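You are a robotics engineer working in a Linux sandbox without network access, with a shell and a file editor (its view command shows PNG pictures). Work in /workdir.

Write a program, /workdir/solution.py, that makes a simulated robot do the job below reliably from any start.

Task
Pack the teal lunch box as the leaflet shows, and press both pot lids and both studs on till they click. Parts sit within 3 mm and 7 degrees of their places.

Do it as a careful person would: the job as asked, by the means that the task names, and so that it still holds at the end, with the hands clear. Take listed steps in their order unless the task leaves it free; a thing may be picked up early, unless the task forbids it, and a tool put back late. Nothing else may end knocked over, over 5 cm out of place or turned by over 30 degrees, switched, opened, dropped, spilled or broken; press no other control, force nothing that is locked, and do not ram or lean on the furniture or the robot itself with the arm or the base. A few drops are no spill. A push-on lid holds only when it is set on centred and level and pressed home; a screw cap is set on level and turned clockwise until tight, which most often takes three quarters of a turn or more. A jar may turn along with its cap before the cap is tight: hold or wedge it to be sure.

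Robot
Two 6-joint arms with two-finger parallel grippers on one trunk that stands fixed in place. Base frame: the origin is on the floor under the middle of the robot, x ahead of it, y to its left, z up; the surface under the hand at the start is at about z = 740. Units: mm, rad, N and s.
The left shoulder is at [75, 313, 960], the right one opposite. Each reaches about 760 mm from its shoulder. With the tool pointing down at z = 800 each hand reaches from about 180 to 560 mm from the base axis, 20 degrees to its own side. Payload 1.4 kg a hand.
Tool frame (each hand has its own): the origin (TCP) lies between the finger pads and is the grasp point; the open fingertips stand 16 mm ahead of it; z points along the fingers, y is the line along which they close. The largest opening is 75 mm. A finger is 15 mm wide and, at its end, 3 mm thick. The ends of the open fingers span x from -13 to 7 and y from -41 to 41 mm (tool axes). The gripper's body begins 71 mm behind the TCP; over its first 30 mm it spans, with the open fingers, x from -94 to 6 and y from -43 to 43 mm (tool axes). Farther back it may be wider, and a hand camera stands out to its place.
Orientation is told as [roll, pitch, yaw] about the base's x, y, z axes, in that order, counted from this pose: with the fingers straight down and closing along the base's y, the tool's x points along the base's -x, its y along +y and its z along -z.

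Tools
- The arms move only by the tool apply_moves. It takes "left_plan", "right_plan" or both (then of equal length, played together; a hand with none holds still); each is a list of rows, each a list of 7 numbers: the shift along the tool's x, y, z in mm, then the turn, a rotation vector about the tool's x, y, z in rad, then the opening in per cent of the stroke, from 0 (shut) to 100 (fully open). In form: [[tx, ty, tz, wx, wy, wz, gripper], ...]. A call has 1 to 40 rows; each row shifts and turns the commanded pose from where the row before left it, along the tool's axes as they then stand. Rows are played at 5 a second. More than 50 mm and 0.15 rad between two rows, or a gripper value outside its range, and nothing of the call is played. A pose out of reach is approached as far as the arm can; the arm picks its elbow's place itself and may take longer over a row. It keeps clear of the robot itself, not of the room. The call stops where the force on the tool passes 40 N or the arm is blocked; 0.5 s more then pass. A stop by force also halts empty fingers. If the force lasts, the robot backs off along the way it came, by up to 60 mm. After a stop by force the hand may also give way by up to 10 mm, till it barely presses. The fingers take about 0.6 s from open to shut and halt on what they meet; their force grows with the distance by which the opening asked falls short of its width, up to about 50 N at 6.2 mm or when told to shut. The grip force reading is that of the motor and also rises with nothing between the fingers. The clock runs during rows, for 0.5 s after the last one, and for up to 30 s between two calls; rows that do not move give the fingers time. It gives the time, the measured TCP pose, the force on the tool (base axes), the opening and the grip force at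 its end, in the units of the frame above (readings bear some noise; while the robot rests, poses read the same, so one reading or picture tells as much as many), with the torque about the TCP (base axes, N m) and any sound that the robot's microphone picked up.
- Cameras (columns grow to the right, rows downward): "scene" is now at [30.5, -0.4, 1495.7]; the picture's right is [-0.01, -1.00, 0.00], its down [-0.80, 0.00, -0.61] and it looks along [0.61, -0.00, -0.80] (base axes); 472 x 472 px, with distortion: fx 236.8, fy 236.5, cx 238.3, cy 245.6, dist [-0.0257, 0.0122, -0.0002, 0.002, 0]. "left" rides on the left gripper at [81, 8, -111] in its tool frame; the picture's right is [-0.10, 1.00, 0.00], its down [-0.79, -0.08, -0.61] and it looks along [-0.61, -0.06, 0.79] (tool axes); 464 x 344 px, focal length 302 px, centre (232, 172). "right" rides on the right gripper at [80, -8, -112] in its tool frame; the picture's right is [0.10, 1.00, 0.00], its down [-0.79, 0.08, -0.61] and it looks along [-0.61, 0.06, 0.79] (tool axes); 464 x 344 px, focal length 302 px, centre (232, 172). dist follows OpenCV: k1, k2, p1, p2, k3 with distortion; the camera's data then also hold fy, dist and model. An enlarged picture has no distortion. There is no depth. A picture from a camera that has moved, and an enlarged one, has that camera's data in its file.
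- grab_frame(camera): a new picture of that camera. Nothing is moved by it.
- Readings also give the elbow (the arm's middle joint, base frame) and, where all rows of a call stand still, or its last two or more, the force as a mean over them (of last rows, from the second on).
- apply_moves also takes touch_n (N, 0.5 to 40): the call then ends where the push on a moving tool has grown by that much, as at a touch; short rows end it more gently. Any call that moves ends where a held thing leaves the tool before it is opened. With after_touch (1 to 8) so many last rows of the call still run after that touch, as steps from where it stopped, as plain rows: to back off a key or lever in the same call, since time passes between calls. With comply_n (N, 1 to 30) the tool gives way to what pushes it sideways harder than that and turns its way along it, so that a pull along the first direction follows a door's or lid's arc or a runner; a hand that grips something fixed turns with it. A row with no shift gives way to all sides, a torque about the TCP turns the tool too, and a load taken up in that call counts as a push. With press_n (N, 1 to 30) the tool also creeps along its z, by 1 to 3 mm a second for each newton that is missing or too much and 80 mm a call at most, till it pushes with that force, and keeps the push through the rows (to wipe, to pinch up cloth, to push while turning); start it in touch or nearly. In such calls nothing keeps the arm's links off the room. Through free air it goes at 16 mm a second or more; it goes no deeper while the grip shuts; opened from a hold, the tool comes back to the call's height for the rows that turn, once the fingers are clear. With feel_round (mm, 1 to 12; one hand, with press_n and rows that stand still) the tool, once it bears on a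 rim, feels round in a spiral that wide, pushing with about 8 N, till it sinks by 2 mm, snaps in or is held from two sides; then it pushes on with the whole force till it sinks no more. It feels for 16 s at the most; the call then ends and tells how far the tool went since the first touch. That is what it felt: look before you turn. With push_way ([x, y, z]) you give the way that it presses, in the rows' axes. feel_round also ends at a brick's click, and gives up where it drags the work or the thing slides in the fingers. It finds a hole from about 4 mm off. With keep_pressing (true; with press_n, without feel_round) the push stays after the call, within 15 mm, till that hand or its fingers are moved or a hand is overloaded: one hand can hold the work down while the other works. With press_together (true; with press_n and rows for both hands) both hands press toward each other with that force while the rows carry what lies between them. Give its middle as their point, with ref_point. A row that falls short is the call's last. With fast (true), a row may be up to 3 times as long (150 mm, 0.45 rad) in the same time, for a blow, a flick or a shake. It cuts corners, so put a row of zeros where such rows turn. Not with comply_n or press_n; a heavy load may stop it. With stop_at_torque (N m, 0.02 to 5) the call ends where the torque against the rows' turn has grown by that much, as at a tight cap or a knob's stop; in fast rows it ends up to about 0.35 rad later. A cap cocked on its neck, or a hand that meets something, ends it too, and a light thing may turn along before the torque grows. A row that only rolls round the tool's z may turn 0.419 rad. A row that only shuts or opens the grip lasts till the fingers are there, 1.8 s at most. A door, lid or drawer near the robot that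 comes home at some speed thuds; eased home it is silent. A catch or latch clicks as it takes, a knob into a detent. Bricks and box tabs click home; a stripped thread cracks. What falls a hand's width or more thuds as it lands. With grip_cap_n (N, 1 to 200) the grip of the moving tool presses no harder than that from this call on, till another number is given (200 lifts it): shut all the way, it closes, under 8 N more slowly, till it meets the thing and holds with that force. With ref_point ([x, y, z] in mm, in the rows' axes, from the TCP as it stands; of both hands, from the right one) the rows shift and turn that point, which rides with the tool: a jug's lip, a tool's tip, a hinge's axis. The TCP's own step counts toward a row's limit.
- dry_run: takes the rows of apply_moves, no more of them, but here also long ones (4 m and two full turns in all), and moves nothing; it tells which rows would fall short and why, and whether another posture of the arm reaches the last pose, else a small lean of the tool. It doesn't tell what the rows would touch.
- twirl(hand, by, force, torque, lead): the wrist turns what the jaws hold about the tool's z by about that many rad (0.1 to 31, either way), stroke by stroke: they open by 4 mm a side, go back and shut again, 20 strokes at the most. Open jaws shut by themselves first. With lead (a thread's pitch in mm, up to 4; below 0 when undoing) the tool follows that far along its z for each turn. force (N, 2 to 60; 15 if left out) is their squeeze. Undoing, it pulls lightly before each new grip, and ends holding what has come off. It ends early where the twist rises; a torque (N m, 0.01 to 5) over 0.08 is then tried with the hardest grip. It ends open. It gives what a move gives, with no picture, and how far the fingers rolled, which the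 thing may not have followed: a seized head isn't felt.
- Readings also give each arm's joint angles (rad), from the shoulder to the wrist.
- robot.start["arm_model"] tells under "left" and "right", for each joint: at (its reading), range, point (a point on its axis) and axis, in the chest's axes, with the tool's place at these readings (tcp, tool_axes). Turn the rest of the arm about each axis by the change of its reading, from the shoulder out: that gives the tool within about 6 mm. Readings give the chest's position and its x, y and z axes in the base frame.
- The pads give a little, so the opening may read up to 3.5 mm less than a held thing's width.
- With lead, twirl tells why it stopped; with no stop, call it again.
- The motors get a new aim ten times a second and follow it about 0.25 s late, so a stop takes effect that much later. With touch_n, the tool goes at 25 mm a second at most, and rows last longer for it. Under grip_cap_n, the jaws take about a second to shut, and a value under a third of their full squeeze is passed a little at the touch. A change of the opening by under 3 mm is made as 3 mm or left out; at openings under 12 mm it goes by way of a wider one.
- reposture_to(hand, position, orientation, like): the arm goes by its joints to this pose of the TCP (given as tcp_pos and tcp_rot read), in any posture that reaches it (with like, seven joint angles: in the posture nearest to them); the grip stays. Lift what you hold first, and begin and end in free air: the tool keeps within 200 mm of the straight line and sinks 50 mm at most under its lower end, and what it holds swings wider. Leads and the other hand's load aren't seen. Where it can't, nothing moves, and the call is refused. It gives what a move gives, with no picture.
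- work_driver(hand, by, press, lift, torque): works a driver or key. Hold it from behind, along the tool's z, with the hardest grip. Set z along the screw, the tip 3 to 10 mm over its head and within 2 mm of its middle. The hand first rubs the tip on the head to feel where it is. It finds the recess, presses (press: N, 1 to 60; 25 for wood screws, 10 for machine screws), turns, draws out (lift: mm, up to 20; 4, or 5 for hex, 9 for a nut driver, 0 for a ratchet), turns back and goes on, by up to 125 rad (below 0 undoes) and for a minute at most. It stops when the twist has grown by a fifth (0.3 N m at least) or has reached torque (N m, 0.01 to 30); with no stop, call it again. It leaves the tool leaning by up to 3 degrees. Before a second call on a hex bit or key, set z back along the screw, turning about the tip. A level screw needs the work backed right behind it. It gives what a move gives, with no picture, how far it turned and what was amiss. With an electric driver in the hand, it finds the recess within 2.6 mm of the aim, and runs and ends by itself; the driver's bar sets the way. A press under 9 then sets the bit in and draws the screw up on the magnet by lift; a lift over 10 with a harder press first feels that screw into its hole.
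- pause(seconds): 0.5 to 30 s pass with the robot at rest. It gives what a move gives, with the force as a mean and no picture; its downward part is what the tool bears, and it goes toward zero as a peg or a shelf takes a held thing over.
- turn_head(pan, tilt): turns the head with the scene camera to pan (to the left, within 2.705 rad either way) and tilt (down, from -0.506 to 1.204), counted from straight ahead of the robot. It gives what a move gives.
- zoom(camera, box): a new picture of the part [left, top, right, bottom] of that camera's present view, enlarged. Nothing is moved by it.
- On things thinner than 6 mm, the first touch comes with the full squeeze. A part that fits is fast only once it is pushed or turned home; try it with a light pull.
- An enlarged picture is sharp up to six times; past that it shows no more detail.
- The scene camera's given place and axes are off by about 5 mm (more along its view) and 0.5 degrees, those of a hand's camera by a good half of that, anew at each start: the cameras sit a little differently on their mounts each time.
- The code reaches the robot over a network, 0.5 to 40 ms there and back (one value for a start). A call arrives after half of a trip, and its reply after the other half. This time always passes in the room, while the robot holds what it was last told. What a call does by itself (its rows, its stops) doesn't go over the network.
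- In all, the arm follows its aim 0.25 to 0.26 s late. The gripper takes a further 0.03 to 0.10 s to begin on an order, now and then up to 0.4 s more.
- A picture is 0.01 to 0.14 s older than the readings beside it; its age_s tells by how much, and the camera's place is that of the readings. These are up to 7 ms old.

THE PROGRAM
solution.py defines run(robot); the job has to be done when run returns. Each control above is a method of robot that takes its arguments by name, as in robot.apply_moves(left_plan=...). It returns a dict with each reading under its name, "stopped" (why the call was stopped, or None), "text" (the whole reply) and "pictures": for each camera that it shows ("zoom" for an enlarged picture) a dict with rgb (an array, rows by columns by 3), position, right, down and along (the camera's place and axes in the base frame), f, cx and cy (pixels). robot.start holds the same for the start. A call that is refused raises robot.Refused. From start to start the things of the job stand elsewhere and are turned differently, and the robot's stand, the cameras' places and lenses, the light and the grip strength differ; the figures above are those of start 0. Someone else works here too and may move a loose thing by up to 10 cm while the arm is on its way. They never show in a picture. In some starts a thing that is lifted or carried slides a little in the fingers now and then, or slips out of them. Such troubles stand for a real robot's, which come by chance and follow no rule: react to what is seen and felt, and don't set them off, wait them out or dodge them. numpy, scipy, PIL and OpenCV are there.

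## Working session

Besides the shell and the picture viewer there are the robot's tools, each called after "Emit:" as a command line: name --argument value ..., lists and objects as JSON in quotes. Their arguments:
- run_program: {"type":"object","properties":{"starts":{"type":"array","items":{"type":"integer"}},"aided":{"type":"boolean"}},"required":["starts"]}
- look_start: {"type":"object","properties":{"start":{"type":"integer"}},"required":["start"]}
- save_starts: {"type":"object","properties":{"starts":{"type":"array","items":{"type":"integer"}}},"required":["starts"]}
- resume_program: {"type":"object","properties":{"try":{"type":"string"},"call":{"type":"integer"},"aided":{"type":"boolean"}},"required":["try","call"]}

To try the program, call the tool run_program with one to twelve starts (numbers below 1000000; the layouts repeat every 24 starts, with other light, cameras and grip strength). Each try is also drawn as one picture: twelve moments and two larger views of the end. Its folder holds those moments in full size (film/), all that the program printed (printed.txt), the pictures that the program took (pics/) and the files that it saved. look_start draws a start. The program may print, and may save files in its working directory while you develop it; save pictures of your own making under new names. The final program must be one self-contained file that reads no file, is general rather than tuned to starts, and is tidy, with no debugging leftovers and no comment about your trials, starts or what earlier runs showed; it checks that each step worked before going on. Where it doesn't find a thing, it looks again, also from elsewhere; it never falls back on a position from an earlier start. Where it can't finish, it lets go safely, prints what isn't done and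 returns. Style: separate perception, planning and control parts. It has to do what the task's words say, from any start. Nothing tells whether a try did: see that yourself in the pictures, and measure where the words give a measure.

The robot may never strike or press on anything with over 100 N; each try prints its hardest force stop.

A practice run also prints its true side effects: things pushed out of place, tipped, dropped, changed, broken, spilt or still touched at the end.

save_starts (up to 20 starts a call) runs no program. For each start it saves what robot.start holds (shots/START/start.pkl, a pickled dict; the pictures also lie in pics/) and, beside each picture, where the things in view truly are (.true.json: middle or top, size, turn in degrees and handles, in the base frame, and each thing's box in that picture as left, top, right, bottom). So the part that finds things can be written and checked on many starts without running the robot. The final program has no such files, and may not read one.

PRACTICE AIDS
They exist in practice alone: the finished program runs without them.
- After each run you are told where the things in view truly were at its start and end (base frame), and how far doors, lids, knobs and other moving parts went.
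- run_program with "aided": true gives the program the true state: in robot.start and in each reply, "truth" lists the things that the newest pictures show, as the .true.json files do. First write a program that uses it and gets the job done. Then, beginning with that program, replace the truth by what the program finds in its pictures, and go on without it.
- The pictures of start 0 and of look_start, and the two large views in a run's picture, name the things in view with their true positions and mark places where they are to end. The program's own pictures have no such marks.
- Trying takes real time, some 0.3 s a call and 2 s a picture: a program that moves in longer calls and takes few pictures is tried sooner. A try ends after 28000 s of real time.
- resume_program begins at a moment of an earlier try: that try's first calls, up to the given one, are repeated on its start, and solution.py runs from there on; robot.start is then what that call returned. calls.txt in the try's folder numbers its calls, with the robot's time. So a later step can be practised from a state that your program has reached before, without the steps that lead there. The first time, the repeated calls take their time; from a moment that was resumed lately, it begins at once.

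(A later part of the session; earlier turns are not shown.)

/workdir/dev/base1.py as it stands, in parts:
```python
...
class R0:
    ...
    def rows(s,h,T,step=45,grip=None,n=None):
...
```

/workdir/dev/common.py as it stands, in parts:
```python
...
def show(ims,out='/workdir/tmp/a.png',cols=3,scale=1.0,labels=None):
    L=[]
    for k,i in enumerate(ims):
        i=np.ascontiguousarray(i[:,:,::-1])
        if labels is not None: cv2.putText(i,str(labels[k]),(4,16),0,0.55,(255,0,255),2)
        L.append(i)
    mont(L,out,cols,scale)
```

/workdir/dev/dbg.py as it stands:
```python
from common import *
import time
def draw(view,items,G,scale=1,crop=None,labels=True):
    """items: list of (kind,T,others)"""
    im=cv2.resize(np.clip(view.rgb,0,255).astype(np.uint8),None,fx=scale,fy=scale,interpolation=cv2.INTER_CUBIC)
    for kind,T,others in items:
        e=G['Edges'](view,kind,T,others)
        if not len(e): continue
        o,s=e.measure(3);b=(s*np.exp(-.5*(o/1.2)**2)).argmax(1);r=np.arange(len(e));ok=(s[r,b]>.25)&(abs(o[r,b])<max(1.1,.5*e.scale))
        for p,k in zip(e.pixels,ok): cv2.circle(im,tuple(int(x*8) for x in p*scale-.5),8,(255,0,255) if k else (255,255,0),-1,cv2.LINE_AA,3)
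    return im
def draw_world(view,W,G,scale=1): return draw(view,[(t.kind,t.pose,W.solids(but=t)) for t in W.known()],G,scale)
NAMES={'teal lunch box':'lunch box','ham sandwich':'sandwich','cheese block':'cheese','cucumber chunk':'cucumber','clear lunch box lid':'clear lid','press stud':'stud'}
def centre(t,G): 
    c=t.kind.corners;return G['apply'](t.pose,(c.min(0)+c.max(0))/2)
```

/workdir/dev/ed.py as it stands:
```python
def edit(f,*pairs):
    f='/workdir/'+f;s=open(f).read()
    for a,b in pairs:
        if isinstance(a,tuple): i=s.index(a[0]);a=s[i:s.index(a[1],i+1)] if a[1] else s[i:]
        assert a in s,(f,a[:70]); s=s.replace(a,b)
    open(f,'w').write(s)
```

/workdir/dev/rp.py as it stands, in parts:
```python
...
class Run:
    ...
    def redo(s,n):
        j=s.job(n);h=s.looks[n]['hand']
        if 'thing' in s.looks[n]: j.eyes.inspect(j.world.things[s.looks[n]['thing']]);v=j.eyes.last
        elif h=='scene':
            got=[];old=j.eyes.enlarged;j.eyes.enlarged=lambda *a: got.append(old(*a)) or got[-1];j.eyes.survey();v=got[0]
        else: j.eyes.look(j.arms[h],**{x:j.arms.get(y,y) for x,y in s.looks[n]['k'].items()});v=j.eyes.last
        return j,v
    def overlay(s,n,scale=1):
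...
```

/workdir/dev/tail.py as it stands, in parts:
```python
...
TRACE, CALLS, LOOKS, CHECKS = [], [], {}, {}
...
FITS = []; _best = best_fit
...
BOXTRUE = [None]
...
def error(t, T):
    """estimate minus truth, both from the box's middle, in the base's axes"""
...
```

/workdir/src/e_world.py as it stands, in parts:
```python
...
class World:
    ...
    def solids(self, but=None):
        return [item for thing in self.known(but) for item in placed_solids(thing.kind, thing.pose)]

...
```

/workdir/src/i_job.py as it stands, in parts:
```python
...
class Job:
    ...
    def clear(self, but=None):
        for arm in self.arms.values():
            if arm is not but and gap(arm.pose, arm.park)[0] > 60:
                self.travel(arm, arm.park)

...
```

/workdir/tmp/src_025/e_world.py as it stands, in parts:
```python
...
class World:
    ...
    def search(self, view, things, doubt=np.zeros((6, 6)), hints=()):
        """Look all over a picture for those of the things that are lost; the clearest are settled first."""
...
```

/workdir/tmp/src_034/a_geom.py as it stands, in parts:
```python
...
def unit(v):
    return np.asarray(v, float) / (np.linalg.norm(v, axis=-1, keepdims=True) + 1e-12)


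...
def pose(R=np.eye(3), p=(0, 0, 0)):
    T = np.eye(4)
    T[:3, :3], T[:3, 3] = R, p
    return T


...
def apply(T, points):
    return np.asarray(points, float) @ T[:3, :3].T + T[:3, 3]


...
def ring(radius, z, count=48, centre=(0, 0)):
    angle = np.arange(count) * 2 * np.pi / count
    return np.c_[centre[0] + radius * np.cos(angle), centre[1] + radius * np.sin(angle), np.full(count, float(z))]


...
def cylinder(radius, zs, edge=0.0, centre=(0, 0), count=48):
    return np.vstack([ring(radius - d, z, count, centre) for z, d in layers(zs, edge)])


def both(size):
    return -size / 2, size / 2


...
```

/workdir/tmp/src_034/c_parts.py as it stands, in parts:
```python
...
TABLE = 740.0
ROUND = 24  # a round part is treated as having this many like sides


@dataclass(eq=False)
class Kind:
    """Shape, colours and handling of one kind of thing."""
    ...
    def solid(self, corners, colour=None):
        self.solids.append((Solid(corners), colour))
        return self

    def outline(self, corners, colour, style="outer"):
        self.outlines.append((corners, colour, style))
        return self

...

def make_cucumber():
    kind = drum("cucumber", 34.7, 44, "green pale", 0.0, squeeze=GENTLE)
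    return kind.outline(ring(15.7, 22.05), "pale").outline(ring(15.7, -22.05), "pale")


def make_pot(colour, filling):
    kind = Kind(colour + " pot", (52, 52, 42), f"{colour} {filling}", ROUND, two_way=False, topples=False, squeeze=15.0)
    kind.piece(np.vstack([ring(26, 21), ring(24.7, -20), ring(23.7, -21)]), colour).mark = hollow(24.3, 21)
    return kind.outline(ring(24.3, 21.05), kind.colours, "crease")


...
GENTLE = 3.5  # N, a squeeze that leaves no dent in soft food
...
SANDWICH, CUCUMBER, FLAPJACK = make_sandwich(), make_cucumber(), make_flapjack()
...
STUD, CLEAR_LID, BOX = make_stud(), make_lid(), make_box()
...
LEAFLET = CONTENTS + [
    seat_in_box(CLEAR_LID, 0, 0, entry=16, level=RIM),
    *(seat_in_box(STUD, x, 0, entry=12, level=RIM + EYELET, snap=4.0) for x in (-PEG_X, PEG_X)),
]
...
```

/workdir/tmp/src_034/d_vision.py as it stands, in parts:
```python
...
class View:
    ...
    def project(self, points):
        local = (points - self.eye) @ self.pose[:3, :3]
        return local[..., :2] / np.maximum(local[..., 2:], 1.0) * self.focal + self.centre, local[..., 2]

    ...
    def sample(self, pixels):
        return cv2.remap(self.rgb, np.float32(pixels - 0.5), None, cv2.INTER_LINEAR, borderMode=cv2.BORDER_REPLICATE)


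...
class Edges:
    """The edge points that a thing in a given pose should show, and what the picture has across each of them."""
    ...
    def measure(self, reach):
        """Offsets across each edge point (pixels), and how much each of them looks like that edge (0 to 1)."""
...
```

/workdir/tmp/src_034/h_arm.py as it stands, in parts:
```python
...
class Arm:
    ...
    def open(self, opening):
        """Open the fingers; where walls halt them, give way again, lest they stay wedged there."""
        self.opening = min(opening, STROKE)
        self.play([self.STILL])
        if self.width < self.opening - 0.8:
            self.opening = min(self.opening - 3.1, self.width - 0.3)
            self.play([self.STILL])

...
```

View /workdir/tmp/a.png

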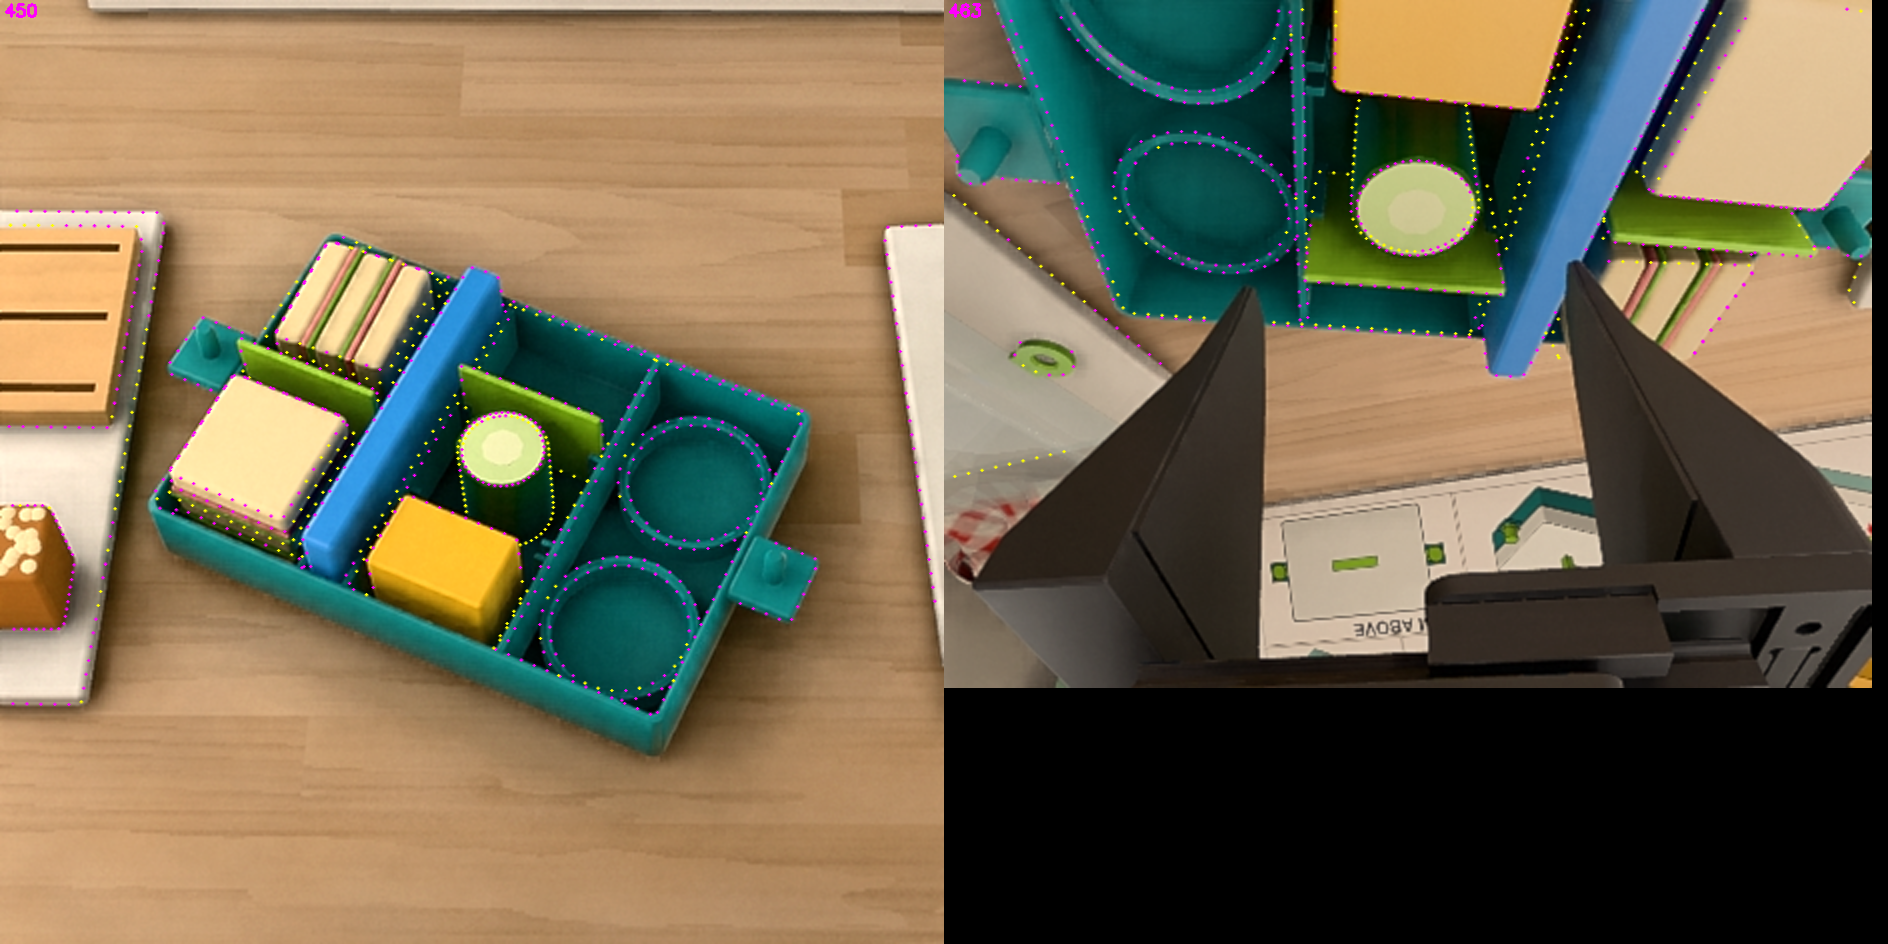

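```bash
cd /workdir/dev; export OMP_NUM_THREADS=1; python3 - <<'EOF' 2>&1 | tail -5 | cut -c1-300
from rp import *
R=Run('034_start60');j,v=R.redo(1666)
print([t.pose[:3,3] for t in j.world.things if t.kind is STUD])
EOF
cd ..; for k in cuc fla che san; do echo $k $(grep -h "inspect" runs/0{27,29,32,34}_*/trace.txt | grep -A0 " $k[01]\?:" | grep -o " $k[01]\?:[0-9]*\(n[0-9]*\)\?" | sed 's/.*://' | sort -n | head -14); done
```

```text
[array([515.9, 117.8, 787.9]), array([ 353.4, -461.2,  749.9])]
cuc 37n93 38n92 40n91 41n93 42n92 43n76 44n76 45n74 45n74 46n76 46n78 46n91 47n93 48n76
fla 63 64 64 65 65 68 68 68 69 69 69 69 69 70
che 74 75 76 78 80 82 82 84 85 85 85 88 88 89
san 0n172 43n114 46n164 47n164 47n164 49n161 50 51 51 52 52 53 54 54
```

```bash
cd /workdir; for f in runs/0{23,24,27,29,32,34}_*/trace.txt; do echo $(echo $f | cut -d/ -f2) $(awk '/== 7 cuc/{f=1} /== 8 fla/{f=0} f&&/inspect/{print}' $f | grep -o " cuc:[0-9]*\(n[0-9]*\)\?" | tr -d '\n') "| review" $(grep -A1 "== review" $f | grep -o " cuc:[0-9]*\(n[0-9]*\)\?"| tr -d '\n'); done; sed -n '/^def fit_outline/,/^def silhouette/p' src/d_vision.py | head -90
```

```text
023_start10 cuc:46n74 | review cuc:49n74
023_start29 cuc:77 cuc:46n73 | review cuc:46n73
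023_start6 cuc:51 | review cuc:55
023_start7 cuc:60 | review cuc:61
024_start0 cuc:55 | review cuc:56
024_start11 cuc:53 | review cuc:49n73
024_start2 cuc:45n68 cuc:54 | review cuc:57
024_start4 cuc:50n76 | review cuc:53
027_start12 cuc:48n76 | review cuc:46n76
027_start13 cuc:53 | review cuc:49n76
027_start14 cuc:54 | review cuc:56
027_start15 cuc:48n76 | review cuc:52
029_start16 cuc:46n78 | review cuc:44n76
029_start17 cuc:53 | review cuc:55
029_start18 cuc:43n76 | review cuc:49n76
029_start19 | review
032_start19 cuc:49n78 | review cuc:56
032_start20 cuc:59 | review cuc:66
032_start21 cuc:54 | review cuc:56
032_start22 cuc:45n74 | review cuc:45n74
034_start60 cuc:63 | review cuc:63
034_start63 cuc:41n93 cuc:42n92 cuc:40n91 cuc:37n93 cuc:38n92 cuc:46n91 | review cuc:47n93
034_start64 cuc:50n75 cuc:54 | review cuc:55
034_start71 cuc:48n76 | review cuc:52
def fit_outline(view, kind, expected, spread, others, start=None):
    """The likeliest pose of a thing, given the picture and a prior of that mean and covariance."""
    T, stiffness = expected if start is None else start, np.linalg.inv(spread)
    others, reach = in_line(view, others, T[:3, 3], kind.radius), None
    for _ in range(6):
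        edges = Edges(view, kind, T, others, coarse=reach is None or reach > 6)
        if len(edges) < 10:
            return Fit(T, count=len(edges))
        J, rows = edges.jacobian, np.arange(len(edges))
        finest = max(1.5, 0.7 * edges.scale)
        reach = reach or np.clip(2.5 * np.sqrt(np.sum(J @ spread * J, axis=1).mean()), 2 * finest, 24)
        offsets, score = edges.measure(reach + 1)
        step, drift = np.zeros(6), difference(T, expected)
        for width in np.maximum(reach * np.array([0.7, 0.55, 0.4, 0.3]), 0.6 * finest):
            misses = offsets - (J @ step)[:, None]
            best = (score * np.exp(-0.5 * (misses / width) ** 2)).argmax(axis=1)
            offset, miss, found = offsets[rows, best], misses[rows, best], score[rows, best]
            weight = found / (1 + (2 * miss / width) ** 2) / (0.7 * width) ** 2
            information = J.T @ (J * weight[:, None])
            step = np.linalg.solve(information + stiffness, J.T @ (weight * offset) - stiffness @ drift)
        T, miss = nudged(T, step), offset - J @ step
        if reach <= finest:
            break
        reach = max(reach / 2, finest)
    borne_out = window(found, 0.35, 1, 0.25) * window(np.abs(miss), 0, 0.45 * finest, 0.45 * finest)
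    share = np.where(edges.unlit, 0.15, np.where(edges.blends | (edges.styles != "outer"), 0.4, 1.0))
    drift = difference(T, expected)
    return Fit(T, borne_out @ share / (share.sum() + 3), len(edges), information, J.T @ (weight * miss),
               drift @ stiffness @ drift)


def best_fit(view, kind, expected, spread, others, tries):
    """Fit from the expected pose and, while that leaves doubt, from so many other likely poses."""
    best, chance = fit_outline(view, kind, expected, spread, others), np.random.default_rng(0)
    for k in range(tries if best.count >= 10 else 0):
        if best.quality < 0.8:
            start = nudged(best.pose if k % 2 else expected, chance.multivariate_normal(np.zeros(6), 0.4 * spread))
            best = max(best, fit_outline(view, kind, expected, spread, others, start), key=lambda fit: fit.support)
    return best


def oats(rgb):
    """Above zero if the colours on a flapjack's face show the oats."""
    return 0.75 - likeness(rgb, "brown").mean()


def groove(rgb):
    """Above zero if the colours on rings about a rim show a hollow: shade within it, and a brighter edge."""
    light, chroma = rgb.sum(axis=2) + 1, np.ptp(rgb, axis=2) + 10
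    shade, edge = 1 - light[1:9].min(axis=0) / light[0], (1 - np.minimum.accumulate(chroma[1:]) / chroma[1:]).max(axis=0)
    return np.median(shade) + min(np.median(edge), 0.12) - 0.15


def right_way_round(view, kind, T, others):
    """T, or T turned end for end, whichever the picture shows by the mark on one end of the thing."""
    def shown(T):
        points, (test, least) = apply(T, kind.mark), (oats, 0.2) if kind is FLAPJACK else (groove, 0.4)
        pixels, _ = view.project(points)
        seen = view.covers(pixels).all(axis=0) & (first_met(view, view.screens + others, points[-1], 1.0)[1] > 1)
        facing = unit(points.mean(axis=(0, 1)) - T[:3, 3]) @ unit(view.eye - T[:3, 3])
        return test(view.sample(pixels)[:, seen]) if facing > least and seen.mean() > 0.5 else 0.0

    return T if kind.mark is None else max(T, T @ spin(EX, 180), key=shown)


def silhouette(view, kind, T, shape, origin=(0, 0), scale=1.0, own=False):
```

```bash
cd /workdir; sed -n '/^class Edges/,/^@dataclass/p' src/d_vision.py; grep -n "inspect.*cuc:43" runs/029_start18/trace.txt | cut -c1-100;  grep -n "inspect.*cuc:45" runs/032_start22/trace.txt | cut -c1-100; grep -n -A16 "^COLOURS\|^PALETTE" src/*.py | cut -c1-170 | head -30
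```

```text
class Edges:
    """The edge points that a thing in a given pose should show, and what the picture has across each of them."""

    def __init__(self, view, kind, T, others, coarse=False):
        self.view = view
        scale = view.focal / max(view.project(T[:3, 3])[1], 50.0)
        spacing = np.clip(kind.radius * scale / 12, 2.5, 7.0)
        outlines = [(*contour(view, apply(T, corners), spacing), colour, style)
                    for corners, colour, style in kind.outlines if style in ("outer", "crease") or not coarse]
        points, normals = (np.vstack([outline[k] for outline in outlines]) for k in (0, 1))
        colours, styles = (np.repeat([outline[k] for outline in outlines], [len(o[0]) for o in outlines])
                           for k in (2, 3))
        pixels, depth = view.project(points)
        outer = styles == "outer"
        beside = view.eye + view.rays(pixels + 0.8 * normals * outer[:, None]) * (depth[:, None] - 1.5)
        keep, blends = view.covers(pixels), np.zeros(len(points), bool)  # blends: a like colour lies behind
        own, screens = placed_solids(kind, T), view.screens
        for solids, margin in ((screens, 1.5), (own, -0.2), (others, 0.3)):
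            met, share = first_met(view, solids, beside[keep], margin)
            blends[keep] |= outer[keep] & np.fromiter(map(akin, met, colours[keep]), bool)
            keep[keep] = (share > 1) & ~((met == colours[keep]) & outer[keep] & (solids is own))
        if len({colour for _, colour in kind.solids}) > 1:  # a piece of which a mere sliver shows has no clear edge
            met, _ = first_met(view, own, view.eye + view.rays(pixels - 3 * normals)[keep])
            keep[keep] = met == colours[keep]
        self.pixels, self.normals, self.colours, self.styles, self.blends = (
            a[keep] for a in (pixels, normals, colours, styles, blends))
        self.veiled = first_met(view, screens + own + others, beside[keep], clear=True)[1] < 1
        self.scale, self.unlit = scale, None  # unlit: too dark to tell, once it is measured
        across = self.normals @ view.pose[:3, :2].T
        lean = np.sum(self.normals * (self.pixels - view.centre), axis=1, keepdims=True) / view.focal
        gradient = (across - lean * view.pose[:3, 2]) * view.focal / depth[keep, None]
        self.jacobian = np.c_[gradient, np.cross(points[keep] - T[:3, 3], gradient)]  # pixels per nudge of T

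    def __len__(self):
        return len(self.pixels)

    def measure(self, reach):
        """Offsets across each edge point (pixels), and how much each of them looks like that edge (0 to 1)."""
        steps = np.arange(-int(2 * reach) - 7, int(2 * reach) + 8) / 2
        lines = self.pixels[:, None] + steps[:, None] * self.normals[:, None]
        along = self.normals[:, None, ::-1] * (1, -1)
        profile = sum(self.view.sample(lines + k * along) for k in (-1.2, 0, 1.2)) / 3
        self.unlit = profile[:, len(steps) // 2 - 6:len(steps) // 2 + 7].max(axis=(1, 2)) < 50
        profile[self.veiled] = unveiled(profile[self.veiled])
        slope = 2 * gaussian_filter1d(profile, 1.4, axis=1, order=1)
        inner, outer = (sum(np.roll(profile, way * k, axis=1) for k in (3, 4, 5, 6)) / 4 for way in (1, -1))
        strength, match = np.linalg.norm(slope, axis=2), np.zeros(profile.shape[:2])
        for colour, style in set(zip(self.colours, self.styles)):
            rows = (self.colours == colour) & (self.styles == style)
            if colour == "black":
                match[rows] = window(inner[rows].max(2) / (outer[rows].max(2) + 1), 0, 0.62, 0.15) * window(
                    np.ptp(inner[rows], axis=2), 0, 45, 15) * window(outer[rows].max(2), 70, 999, 25)
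                continue
            inside = likeness(inner[rows], colour)
            outside = likeness(outer[rows], colour.replace("bread", "crumb"))  # shaded wood is like bread
            if style == "outer":
                match[rows] = inside * (1 - np.where(self.blends[rows, None], 0.3, 0.8) * outside)
            elif style == "crease":
                match[rows] = inside
            else:
                match[rows] = inside * outside
                strength[rows] = np.maximum(slope[rows].sum(axis=2) * (-0.55 if style == "bright" else 0.55), 0)
        before, after = np.roll(strength, 1, axis=1), np.roll(strength, -1, axis=1)
        peak = (strength >= before) & (strength > after)
        offsets = steps + 0.25 * (before - after) / np.minimum(before - 2 * strength + after, -1e-6) * peak
        score = peak * match * window(strength, 5, 999, 3.5) * (0.6 + 0.4 * np.minimum(strength / 25, 1))
        return offsets[:, 7:-7], score[:, 7:-7]


@dataclass(eq=False)
161:  inspect#378 cam0.0/0.0 lunbox:75 lidboa:92d2 fooboa:78 cuc:43n76 che:92
108:  inspect#234 cam0.1/0.0 lunbox:76 fooboa:55d2 cuc:45n74
176:  inspect#368 cam0.1/0.0 lunbox:73 fooboa:55 che:85 san0:60 cuc:45n74 san1:70 fla:86 | fla [-1.1
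src/d_vision.py:6:COLOURS = {  # hue (degrees), saturation and value, each as lowest, highest and the width of the fade beyond
src/d_vision.py-7-    "teal": ((162, 197, 12), (0.25, 1, 0.12), (0.06, 9, 0.04)),
src/d_vision.py-8-    "blue": ((201, 224, 6), (0.3, 1, 0.12), (0.25, 9, 0.1)),
src/d_vision.py-9-    "lime": ((61, 105, 7), (0.45, 1, 0.2), (0.25, 9, 0.1)),
src/d_vision.py-10-    "green": ((58, 125, 8), (0.42, 1, 0.2), (0.05, 0.75, 0.15)),
src/d_vision.py-11-    "pale": ((52, 100, 6), (0.13, 0.42, 0.06), (0.35, 9, 0.1)),
src/d_vision.py-12-    "red": ((-16, 16, 6), (0.4, 1, 0.2), (0.22, 9, 0.1)),
src/d_vision.py-13-    "jam": ((-22, 8, 6), (0.4, 1, 0.2), (0.2, 9, 0.1)),
src/d_vision.py-14-    "yellow": ((37, 54, 3), (0.52, 1, 0.16), (0.4, 9, 0.12)),
src/d_vision.py-15-    "butter": ((34, 54, 2.5), (0.42, 0.6, 0.06), (0.9, 9, 0.08)),
src/d_vision.py-16-    "brown": ((22, 34, 3), (0.72, 1, 0.14), (0.25, 0.9, 0.1)),
src/d_vision.py-17-    "bread": ((34, 52, 3.5), (0.22, 0.68, 0.08), (0.4, 9, 0.1)),
src/d_vision.py-18-    "crumb": ((34, 52, 2.5), (0.2, 0.42, 0.06), (0.7, 9, 0.1)),
src/d_vision.py-19-    "glare": ((24, 50, 3), (0.17, 0.3, 0.04), (0.72, 9, 0.08)),
src/d_vision.py-20-    "ham": ((-15, 20, 4), (0.3, 0.8, 0.1), (0.3, 1.1, 0.1)),
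src/d_vision.py-21-    "wood": ((26, 42, 4), (0.45, 0.9, 0.1), (0.35, 1.1, 0.1)),
src/d_vision.py-22-    "white": ((-30, 330, 1), (0, 0.22, 0.07), (0.62, 9, 0.15)),
```

```bash
cd /workdir/dev; export OMP_NUM_THREADS=1; cat > cu.py <<'EOF'
from rp import *
ims=[]
for name,n in [('029_start18',378),('032_start22',234),('032_start20',None),('027_start12',None)]:
    R=Run(name)
    if n is None: n=max(int(m) for m in re.findall(r'inspect#(\d+).* cuc:',open(f'../runs/{name}/trace.txt').read()))
    j,v=R.redo(n);t=[t for t in j.world.things if t.kind is CUCUMBER][0]
    E=Edges(v,t.kind,t.pose,j.world.solids(but=t));off,sc=E.measure(2.5);ok=(sc*(np.abs(off)<1)).max(1)
    c=v.project(t.pose[:3,3])[0].astype(int);S=5;im=cv2.resize(np.uint8(v.rgb.clip(0,255))[c[1]-45:c[1]+45,c[0]-45:c[0]+45,::-1],None,fx=S,fy=S,interpolation=cv2.INTER_CUBIC).copy()
    for p,o,u,b in zip(E.pixels,ok,E.unlit,E.blends): cv2.circle(im,tuple(np.int32((p-c+45)*S)),2,(255,0,255) if o>.35 else (255,128,0) if u else (0,0,255) if b else (0,255,255),-1)
    ims.append(im);print(name,n,j.eyes.fits[t].quality,len(E),(ok>.35).sum(),E.unlit.sum(),E.blends.sum())
cv2.imwrite('../tmp/a.png',np.hstack(ims))
EOF
python3 cu.py 2>&1 | tail -4 | cut -c1-200
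```

```text
029_start18 378 0.4297562909682447 75 42 0 64
032_start22 234 0.4527302382548763 73 38 0 65
032_start20 435 0.65618724312647 75 57 1 69
027_start12 546 0.46182753961327094 76 44 0 66
```

View /workdir/tmp/a.png

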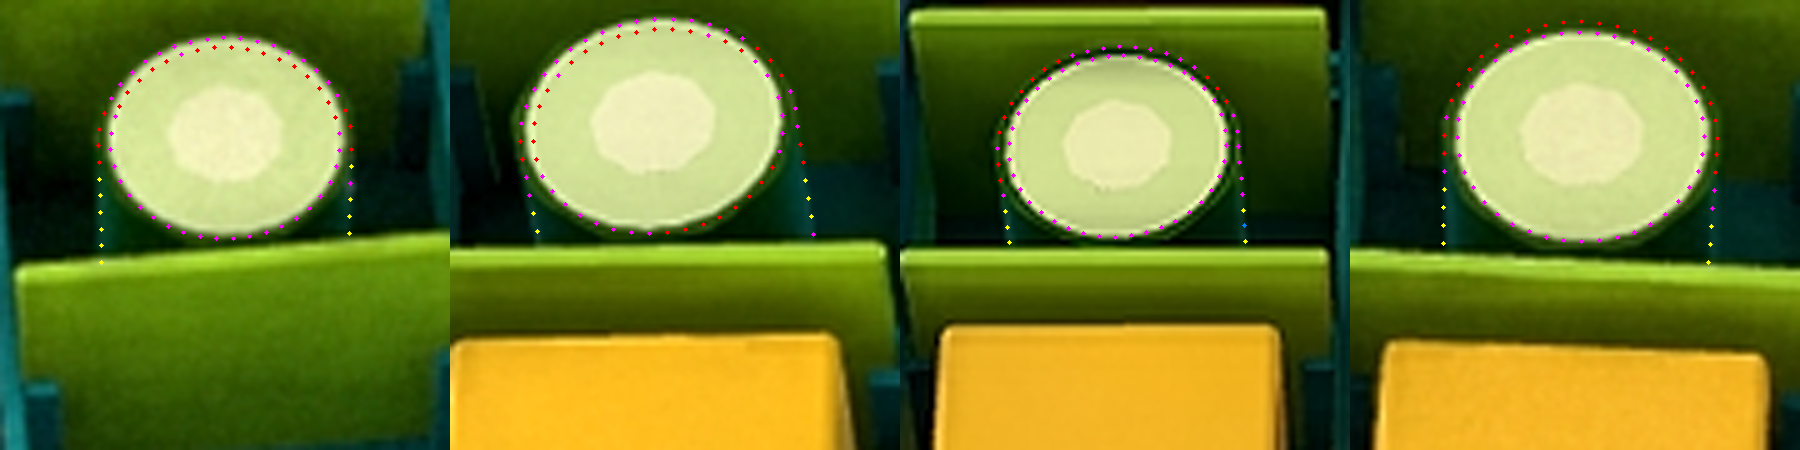

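```bash
cd /workdir; grep -n -A8 "^def akin" src/d_vision.py; cat > dev/cu2.py <<'EOF'
"""cu2.py SECTION RUN..: redo the looks of a section; quality and error of its thing"""
from rp import *
sec=int(sys.argv[1]);K=LEAFLET[sec].kind;rows={'scene':[],'hand':[],'held':[]}
for name in sys.argv[2:]:
    R=Run(name);txt=open(f'../runs/{name}/trace.txt').read();part=''.join(re.findall(rf'(== {sec} .*?)(?=\n== (?!{sec} ))',txt,re.S))
    for n in [int(m) for m in re.findall(r'(?:look|inspect)#(\d+)',part)]:
        TRACE.clear();TRACE.append('');FITS.clear();j,v=R.redo(n);truth={}
        for k in range(n,j.robot.n+1):
            for u in R.calls[k].get('truth') or []: truth[(u['name'],tuple(u['centre']))]=u
        j.robot.truth=list(truth.values());BOXTRUE[0]=None
        for t in j.world.things:
            if t.kind.name!=K.name or t.packed is not None: continue
            a=[a for a in j.arms.values() if a.load is t]
            if a:
                m=re.search(r'held\[\w+ (\d+)',' '.join(TRACE));q=int(m[1]) if m else None;e=error(t,a[0].pose@t.grip);key='held'
            elif t in j.eyes.fits: q=j.eyes.fits[t].quality*100;e=error(t,t.pose);key='scene' if R.looks[n]['hand']=='scene' else 'hand'
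            else: continue
            m=re.search(r'ERR\[(.*)\]',e)
            if q is not None: rows[key].append((q,np.linalg.norm(np.array(m[1].split(),float)[:2]) if m and j.world.box in j.eyes.fits and j.eyes.fits[j.world.box].count>200 else np.nan))
for k,r in rows.items():
    r=np.array(r);print(k,len(r),'q',np.sort(r[:,0])[:12].round().astype(int),'mean %.0f'%r[:,0].mean(),'err',np.sort(r[np.isfinite(r[:,1]),1])[::-1][:8].round(1),'mean %.2f'%np.nanmean(r[:,1]))
EOF
cd dev; export OMP_NUM_THREADS=1; A="023_start10 023_start29 023_start6 023_start7 024_start0 024_start11 024_start2 024_start4"; B="027_start12 027_start13 027_start14 027_start15 034_start64 034_start71 034_start60 029_start18 032_start22"; echo "$A" > ../tmp/A.txt; echo "$B" > ../tmp/B.txt; python3 cu2.py 7 $A 2>&1 | tail -3 | cut -c1-200 > ../tmp/o1.txt & python3 cu2.py 7 $B 2>&1 | tail -3 | cut -c1-200; wait; cat ../tmp/o1.txt
```

```text
39:def akin(colours, others):
40-    """Whether two sets of named colours can look the same."""
41-    return any(all(a[0] < b[1] and b[0] < a[1] for a, b in zip(COLOURS[one], COLOURS[other]))
42-               for one in colours.split() for other in others.split() if one in COLOURS and other in COLOURS)
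43-
44-
45-def unveiled(profiles):
46-    """Rows of colours that are seen through the clear lid, as they would be without it."""
47-    return (profiles - 0.92 * profiles.min(axis=(1, 2), keepdims=True)) * 2.2
scene 10 q [43 45 48 48 48 50 53 54 54 63] mean 51 err [1.8 1.8 1.6 0.8 0.8 0.7 0.6 0.2] mean 1.04
hand 12 q [38 43 45 76 77 77 79 80 84 87 91 92] mean 72 err [1.5 1.4] mean 1.43
held 30 q [36 41 50 53 54 54 54 56 56 58 59 60] mean 66 err [1.7 1.4 1.3 1.2 1.2 0.8 0.8 0.8] mean 0.76
scene 10 q [45 45 46 50 50 51 53 54 60 77] mean 53 err [2.  1.2 1.  0.7 0.5 0.5 0.4 0.4] mean 0.73
hand 11 q [26 62 71 72 75 75 88 89 90 93 93] mean 76 err [0.8] mean 0.81
held 29 q [50 51 52 56 57 57 59 61 61 62 63 63] mean 71 err [2.  1.9 1.3 1.2 1.  0.9 0.9 0.8] mean 0.87
```

```bash
cd /workdir; cat > tmp/e1.py <<'EOF'
exec(open('dev/ed.py').read())
edit('src/c_parts.py',
(("def make_cucumber():","def make_pot("),'''def make_cucumber():
    kind, skin = Kind("cucumber", (34.7, 34.7, 44), PEEL, ROUND, squeeze=GENTLE), cylinder(17.35, both(44), 0.0, count=36)
    return kind.solid(skin, "green").outline(skin, PEEL).outline(ring(15.9, 22.05), "pale").outline(ring(15.9, -22.05), "pale")


'''),
("ROUND = 24  # a round part is treated as having this many like sides\n","ROUND = 24  # a round part is treated as having this many like sides\nPEEL = \"green pale\"  # so thin a skin that the flesh shows just inside its edge\n"))
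edit('src/d_vision.py',
("""        if len({colour for _, colour in kind.solids}) > 1:""","""        keep &= ~blends | (colours != PEEL)
        if len({colour for _, colour in kind.solids}) > 1:"""))
EOF
python3 tmp/e1.py; python3 build.py; cd dev; export OMP_NUM_THREADS=1;  python3 cu2.py 7 $(cat ../tmp/A.txt) 2>&1 | tail -3 | cut -c1-200 > ../tmp/o1.txt & python3 cu2.py 7 $(cat ../tmp/B.txt) 2>&1 | tail -3 | cut -c1-200; wait; cat ../tmp/o1.txt; python3 cu.py 2>&1 | tail -4; grep -n "solids" ../src/d_vision.py | sed -n 1,30p | cut -c1-150
```

```text
2755 lines
scene 10 q [77 77 78 78 78 79 80 80 80 82] mean 79 err [0.9 0.9 0.8 0.6 0.6 0.5 0.4 0.3] mean 0.64
hand 12 q [28 69 74 81 81 83 85 86 87 89 89 92] mean 79 err [0.6 0.4] mean 0.50
held 30 q [30 37 45 46 54 54 55 57 57 58 61 62] mean 66 err [1.6 1.4 1.4 1.2 1.2 1.  0.8 0.8] mean 0.83
scene 10 q [77 77 78 79 80 81 82 82 85 87] mean 81 err [1.  1.  0.7 0.6 0.6 0.4 0.3 0.2] mean 0.53
hand 11 q [20 54 72 77 84 85 90 91 91 92 92] mean 77 err [0.4] mean 0.45
held 29 q [50 53 54 55 56 56 56 57 59 59 61 61] mean 70 err [2.  1.8 1.5 1.2 1.2 1.2 1.  0.9] mean 0.91
029_start18 378 0.7800696750540946 51 41 1 0
032_start22 234 0.803921568627451 48 41 0 0
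032_start20 435 0.831209569835954 47 40 1 0
027_start12 546 0.7968287501170097 50 42 0 0
57:    in_the_way: list = field(default_factory=list)  # the solids of the robot and its load, placed from the camera
63:    def screen(self, solids):
64:        self.in_the_way += [(inverse(self.pose) @ T, solid, colour) for T, solid, colour in solids]
102:def placed_solids(kind, T):
103:    return [(T, solid, colour) for solid, colour in kind.solids]
106:def robot_solids(pieces, T=np.eye(4)):
110:def in_line(view, solids, middle, radius):
111:    """Those of the solids that may overlap a ball in the picture."""
112:    if not solids:
114:    offsets = np.array([T[:3, :3] @ solid.centre + T[:3, 3] for T, solid, _ in solids] + [middle]) - view.eye
115:    sizes = np.array([solid.radius for _, solid, _ in solids] + [radius]) + 20
118:    return list(itertools.compress(solids, apart < cones[:-1] + cones[-1]))
121:def first_met(view, solids, points, margin=0.0, clear=False):
125:    for T, solid, colour in (item for item in solids if (item[2] == "clear") == clear):
170:        own, screens = placed_solids(kind, T), view.screens
171:        for solids, margin in ((screens, 1.5), (own, -0.2), (others, 0.3)):
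172:            met, share = first_met(view, solids, beside[keep], margin)
174:            keep[keep] = (share > 1) & ~((met == colours[keep]) & outer[keep] & (solids is own))
176:        if len({colour for _, colour in kind.solids}) > 1:  # a piece of which a mere sliver shows has no clear edge
```

View /workdir/tmp/a.png

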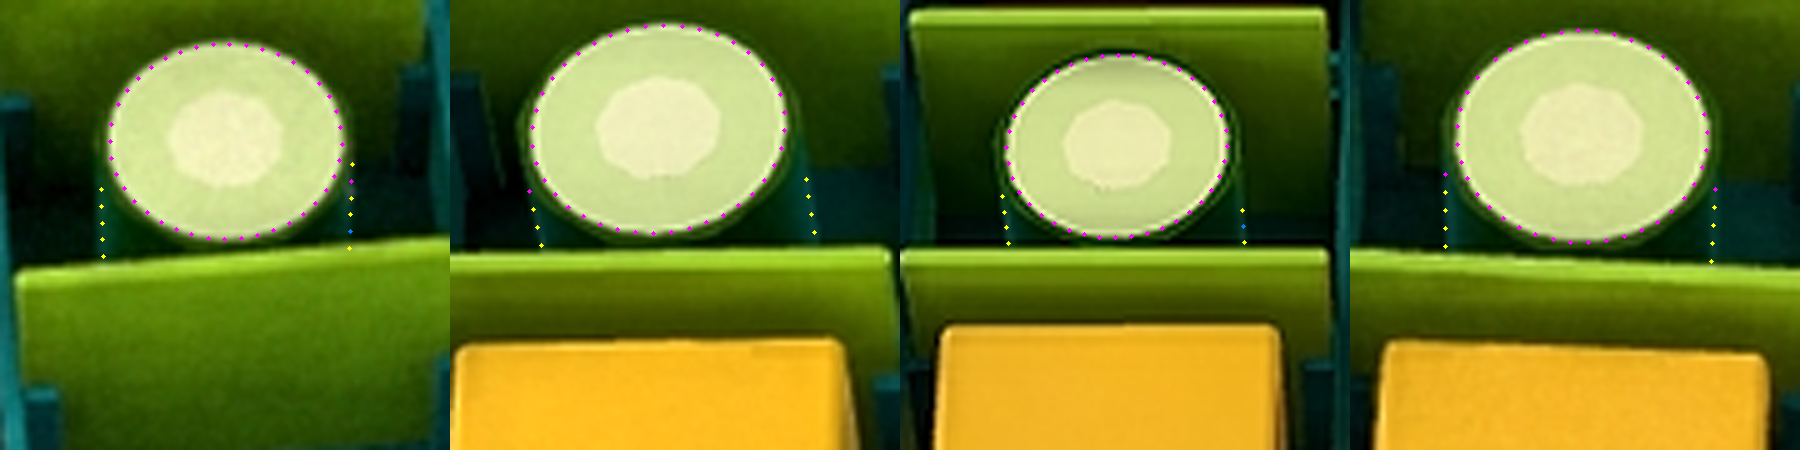

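```bash
cd /workdir/dev; export OMP_NUM_THREADS=1; sed -i 's/^            if q is not None: rows/            if q is not None and q<47: print(name,n,key,round(q),FITS)\n            if q is not None: rows/' cu2.py; python3 cu2.py 7 $(cat ../tmp/A.txt) 2>&1 | head -n -3 | cut -c1-200 > ../tmp/o1.txt & python3 cu2.py 7 $(cat ../tmp/B.txt) 2>&1 | head -n -3 | cut -c1-200; wait; cat ../tmp/o1.txt; sed -n '/^if __name__/,$p' rp.py | head -20
```

```text
034_start64 249 held 45 ['45', '60', '69', '40', '65', '0']
034_start64 253 held 46 ['46', '52', '60', '60', '0', '60', '0']
034_start71 247 hand 28 ['81', '28', '30']
034_start71 271 held 37 ['37', '41', '67', '33', '43', '0']
034_start71 274 held 30 ['30', '31', '65', '43', '48', '0']
023_start29 247 hand 20 ['72', '20', '21']
if __name__=='__main__':
    R=Run(sys.argv[1]);ns=[int(a) for a in sys.argv[2:] if a.isdigit()];o=dict(a.split('=') for a in sys.argv[2:] if '=' in a)
    show([R.reply(n)['pictures'].popitem()[1]['rgb'] if 'raw' in sys.argv else R.overlay(n,int(o.get('s',1))) for n in ns],cols=int(o.get('c',3)),labels=ns)
    if 'v' in sys.argv: print('\n'.join(TRACE))
```

```bash
cd /workdir/dev; export OMP_NUM_THREADS=1; awk '/== 7 cuc/{f=1} /== 8 fla/{f=0} f' ../runs/034_start71/trace.txt | grep -v "^   #" | cut -c1-170 | head -24; python3 - <<'EOF' 2>&1 | tail -3 | cut -c1-200
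from rp import *
show([Run(a).overlay(n,1) for a,n in [('034_start71',247),('034_start71',271),('034_start71',274),('023_start29',247),('034_start64',249),('034_start64',253)]],cols=3,labels=[1,2,3,4,5,6])
EOF
```

```text
== 7 cucumber @245 t=284.3
  take cuc left at [344. 478. 762.] w35 lean22 skew0/0 cost0.6 
  look#247 l cam0.6/0.2 fooboa:81 cuc:38n107
   search [('cuc', None)]
  look#249 l cam1.1/0.3 fooboa:90
   search [('cuc', None)]
== 7 cucumber @249 t=295.0
  survey#251 cam0.1/0.0 lunbox:69 fooboa:81d3 lidboa:70 clelid:88 redpot:71 yelpot:76 redpotlid:94 yelpotlid:96 fla:82 stu0:86 stu1:85
   search [('cuc', array([344., 479., 762.]))]
   lost: [] 2.6s
  take cuc left at [344. 479. 762.] w35 lean22 skew0/0 cost0.6 
  look#260 l cam1.6/0.6 cuc:80d2 fooboa:76d3
  look#269 l held[True 75 [-0.9 -0.1 -0.4 -0.1 -0.1  0.1]] cam0.5/0.1 fooboa:90d2 ERR[-2.1  1.2  0.6] tilt 0/0
  look#271 l held[True 54/53 [ 0.   0.   0.1 -0.1  0.   0. ]] cam0.5/0.0 lunbox:67 fooboa:33n33 lidboa:43n29 ERR[-1.3  0.3  2.5] tilt 1/1
  look#274 l held[True 36/35 [ 0.  0.  0.  0.  0. -0.]] cam0.4/0.1 lunbox:65 fooboa:43n22 lidboa:48n20 ERR[-0.8  0.1  1.4] tilt 0/1
   place
  look#276 l cam0.3/0.2 lunbox:53 lidboa:79 ERR[-0.2 -0.6  1.4] tilt 0/1
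   -> True lag [0.4 0.  3.2]
  inspect#280 cam0.0/0.0 lunbox:68 fooboa:64d3 redpot:75 cuc:48n76 ERR[-0.1  0.8  0.2] tilt 0/0
   search [('cuc', array([513.,  10., 766.]))]
  sits True [-0.1 -0.1  0.  -0.   0.   0. ]
```

View /workdir/tmp/a.png

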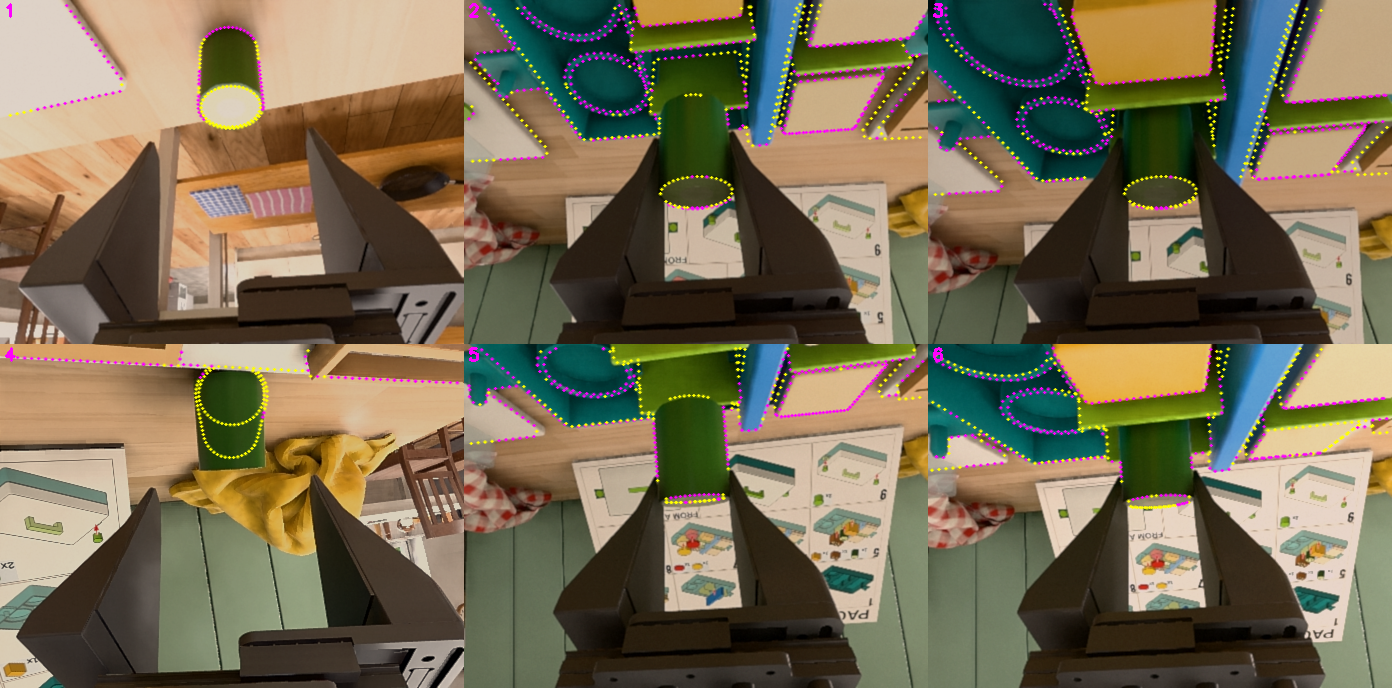

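```bash
cd /workdir/dev; export OMP_NUM_THREADS=1; cat > cu3.py <<'EOF'
from rp import *
for name in sys.argv[1:]:
    R=Run(name);txt=open(f'../runs/{name}/trace.txt').read();part=''.join(re.findall(r'(== 7 .*?)(?=\n== (?!7 ))',txt,re.S));out=[]
    for n in [int(m) for m in re.findall(r'look#(\d+)',part)][:4]:
        j,v=R.redo(n);t=[t for t in j.world.things if t.kind is CUCUMBER][0];a=[a for a in j.arms.values() if a.load is t]
        T=a[0].pose@t.grip if a else t.pose
        if T is None: continue
        s=np.sign(T[:3,2]@(v.eye-T[:3,3]));P=apply(T,ring(13,22*s));f=unit(v.eye-P.mean(0))@T[:3,2]*s
        if f>.2:
            c=cv2.cvtColor(np.float32(np.median(v.sample(v.project(P)[0]),0)/255)[None,None],cv2.COLOR_RGB2HSV)[0,0];out.append('%.0f/%.2f/%.2f'%tuple(c))
    print(name[4:],*out)
EOF
python3 cu3.py $(cat ../tmp/A.txt) 2>&1 | tail -9 | cut -c1-200 > ../tmp/o1.txt & python3 cu3.py $(cat ../tmp/B.txt) 2>&1 | tail -9 | cut -c1-200; wait; cat ../tmp/o1.txt
```

```text
Traceback (most recent call last):
  File "/workdir/dev/cu3.py", line 10, in <module>
    c=cv2.cvtColor(np.float32(np.median(v.sample(v.project(P)[0]),0)/255)[None,None],cv2.COLOR_RGB2HSV)[0,0];out.append('%.0f/%.2f/%.2f'%tuple(c))
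                                        ~~~~~~~~^^^^^^^^^^^^^^^^^
  File "/workdir/src/d_vision.py", line 99, in sample
    return cv2.remap(self.rgb, np.float32(pixels - 0.5), None, cv2.INTER_LINEAR, borderMode=cv2.BORDER_REPLICATE)
           ~~~~~~~~~^^^^^^^^^^^^^^^^^^^^^^^^^^^^^^^^^^^^^^^^^^^^^^^^^^^^^^^^^^^^^^^^^^^^^^^^^^^^^^^^^^^^^^^^^^^^^
cv2.error: OpenCV(4.12.0) /io/opencv/modules/imgproc/src/imgwarp.cpp:1821: error: (-215:Assertion failed) ((map1.type() == CV_32FC2 || map1.type() == CV_16SC2) && map2.empty()) || (map1.type() == CV_3

Traceback (most recent call last):
  File "/workdir/dev/cu3.py", line 10, in <module>
    c=cv2.cvtColor(np.float32(np.median(v.sample(v.project(P)[0]),0)/255)[None,None],cv2.COLOR_RGB2HSV)[0,0];out.append('%.0f/%.2f/%.2f'%tuple(c))
                                        ~~~~~~~~^^^^^^^^^^^^^^^^^
  File "/workdir/src/d_vision.py", line 99, in sample
    return cv2.remap(self.rgb, np.float32(pixels - 0.5), None, cv2.INTER_LINEAR, borderMode=cv2.BORDER_REPLICATE)
           ~~~~~~~~~^^^^^^^^^^^^^^^^^^^^^^^^^^^^^^^^^^^^^^^^^^^^^^^^^^^^^^^^^^^^^^^^^^^^^^^^^^^^^^^^^^^^^^^^^^^^^
cv2.error: OpenCV(4.12.0) /io/opencv/modules/imgproc/src/imgwarp.cpp:1821: error: (-215:Assertion failed) ((map1.type() == CV_32FC2 || map1.type() == CV_16SC2) && map2.empty()) || (map1.type() == CV_3
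```

```bash
cd /workdir/dev; export OMP_NUM_THREADS=1; sed -i 's/v.sample(v.project(P)\[0\]),0)/v.sample(v.project(P)[0][None])[0],0)/' cu3.py; python3 cu3.py $(cat ../tmp/A.txt) 2>&1 | tail -9 | cut -c1-200 > ../tmp/o1.txt & python3 cu3.py $(cat ../tmp/B.txt) 2>&1 | tail -9 | cut -c1-200; wait; cat ../tmp/o1.txt
```

```text
start12 64/0.32/0.81 62/0.38/0.49 65/0.44/0.35 65/0.41/0.38
start13 67/0.34/0.82 70/0.40/0.42 56/0.30/0.46 56/0.30/0.48
start14 66/0.33/0.84 64/0.35/0.45 65/0.46/0.32 62/0.42/0.35
start15 65/0.31/0.78 66/0.37/0.48 67/0.56/0.28 68/0.56/0.29
start64 62/0.32/0.73
start71 42/0.19/0.87 61/0.27/0.82 60/0.32/0.48
start60 64/0.31/0.85 64/0.31/0.48 67/0.44/0.33 66/0.41/0.36
start18 66/0.30/0.87 64/0.35/0.44 66/0.51/0.32 68/0.54/0.31
start22 65/0.26/0.91 68/0.31/0.61 68/0.57/0.30 69/0.56/0.31
start10 67/0.32/0.87 63/0.34/0.55 65/0.48/0.38 64/0.47/0.36
start29 90/0.73/0.26 66/0.33/0.77
start6 64/0.27/0.82 64/0.34/0.54 68/0.53/0.29 66/0.55/0.28
start7 69/0.31/0.90 68/0.38/0.48 69/0.57/0.31 69/0.56/0.31
start0 65/0.29/0.82 65/0.35/0.56 69/0.47/0.41 69/0.47/0.35
start11 71/0.27/0.89 66/0.16/0.53 65/0.46/0.27 64/0.43/0.30
start2 65/0.13/0.77 62/0.20/0.67 61/0.30/0.43 61/0.30/0.40
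start4 65/0.24/0.92 61/0.24/0.54 67/0.59/0.34 68/0.60/0.33
```

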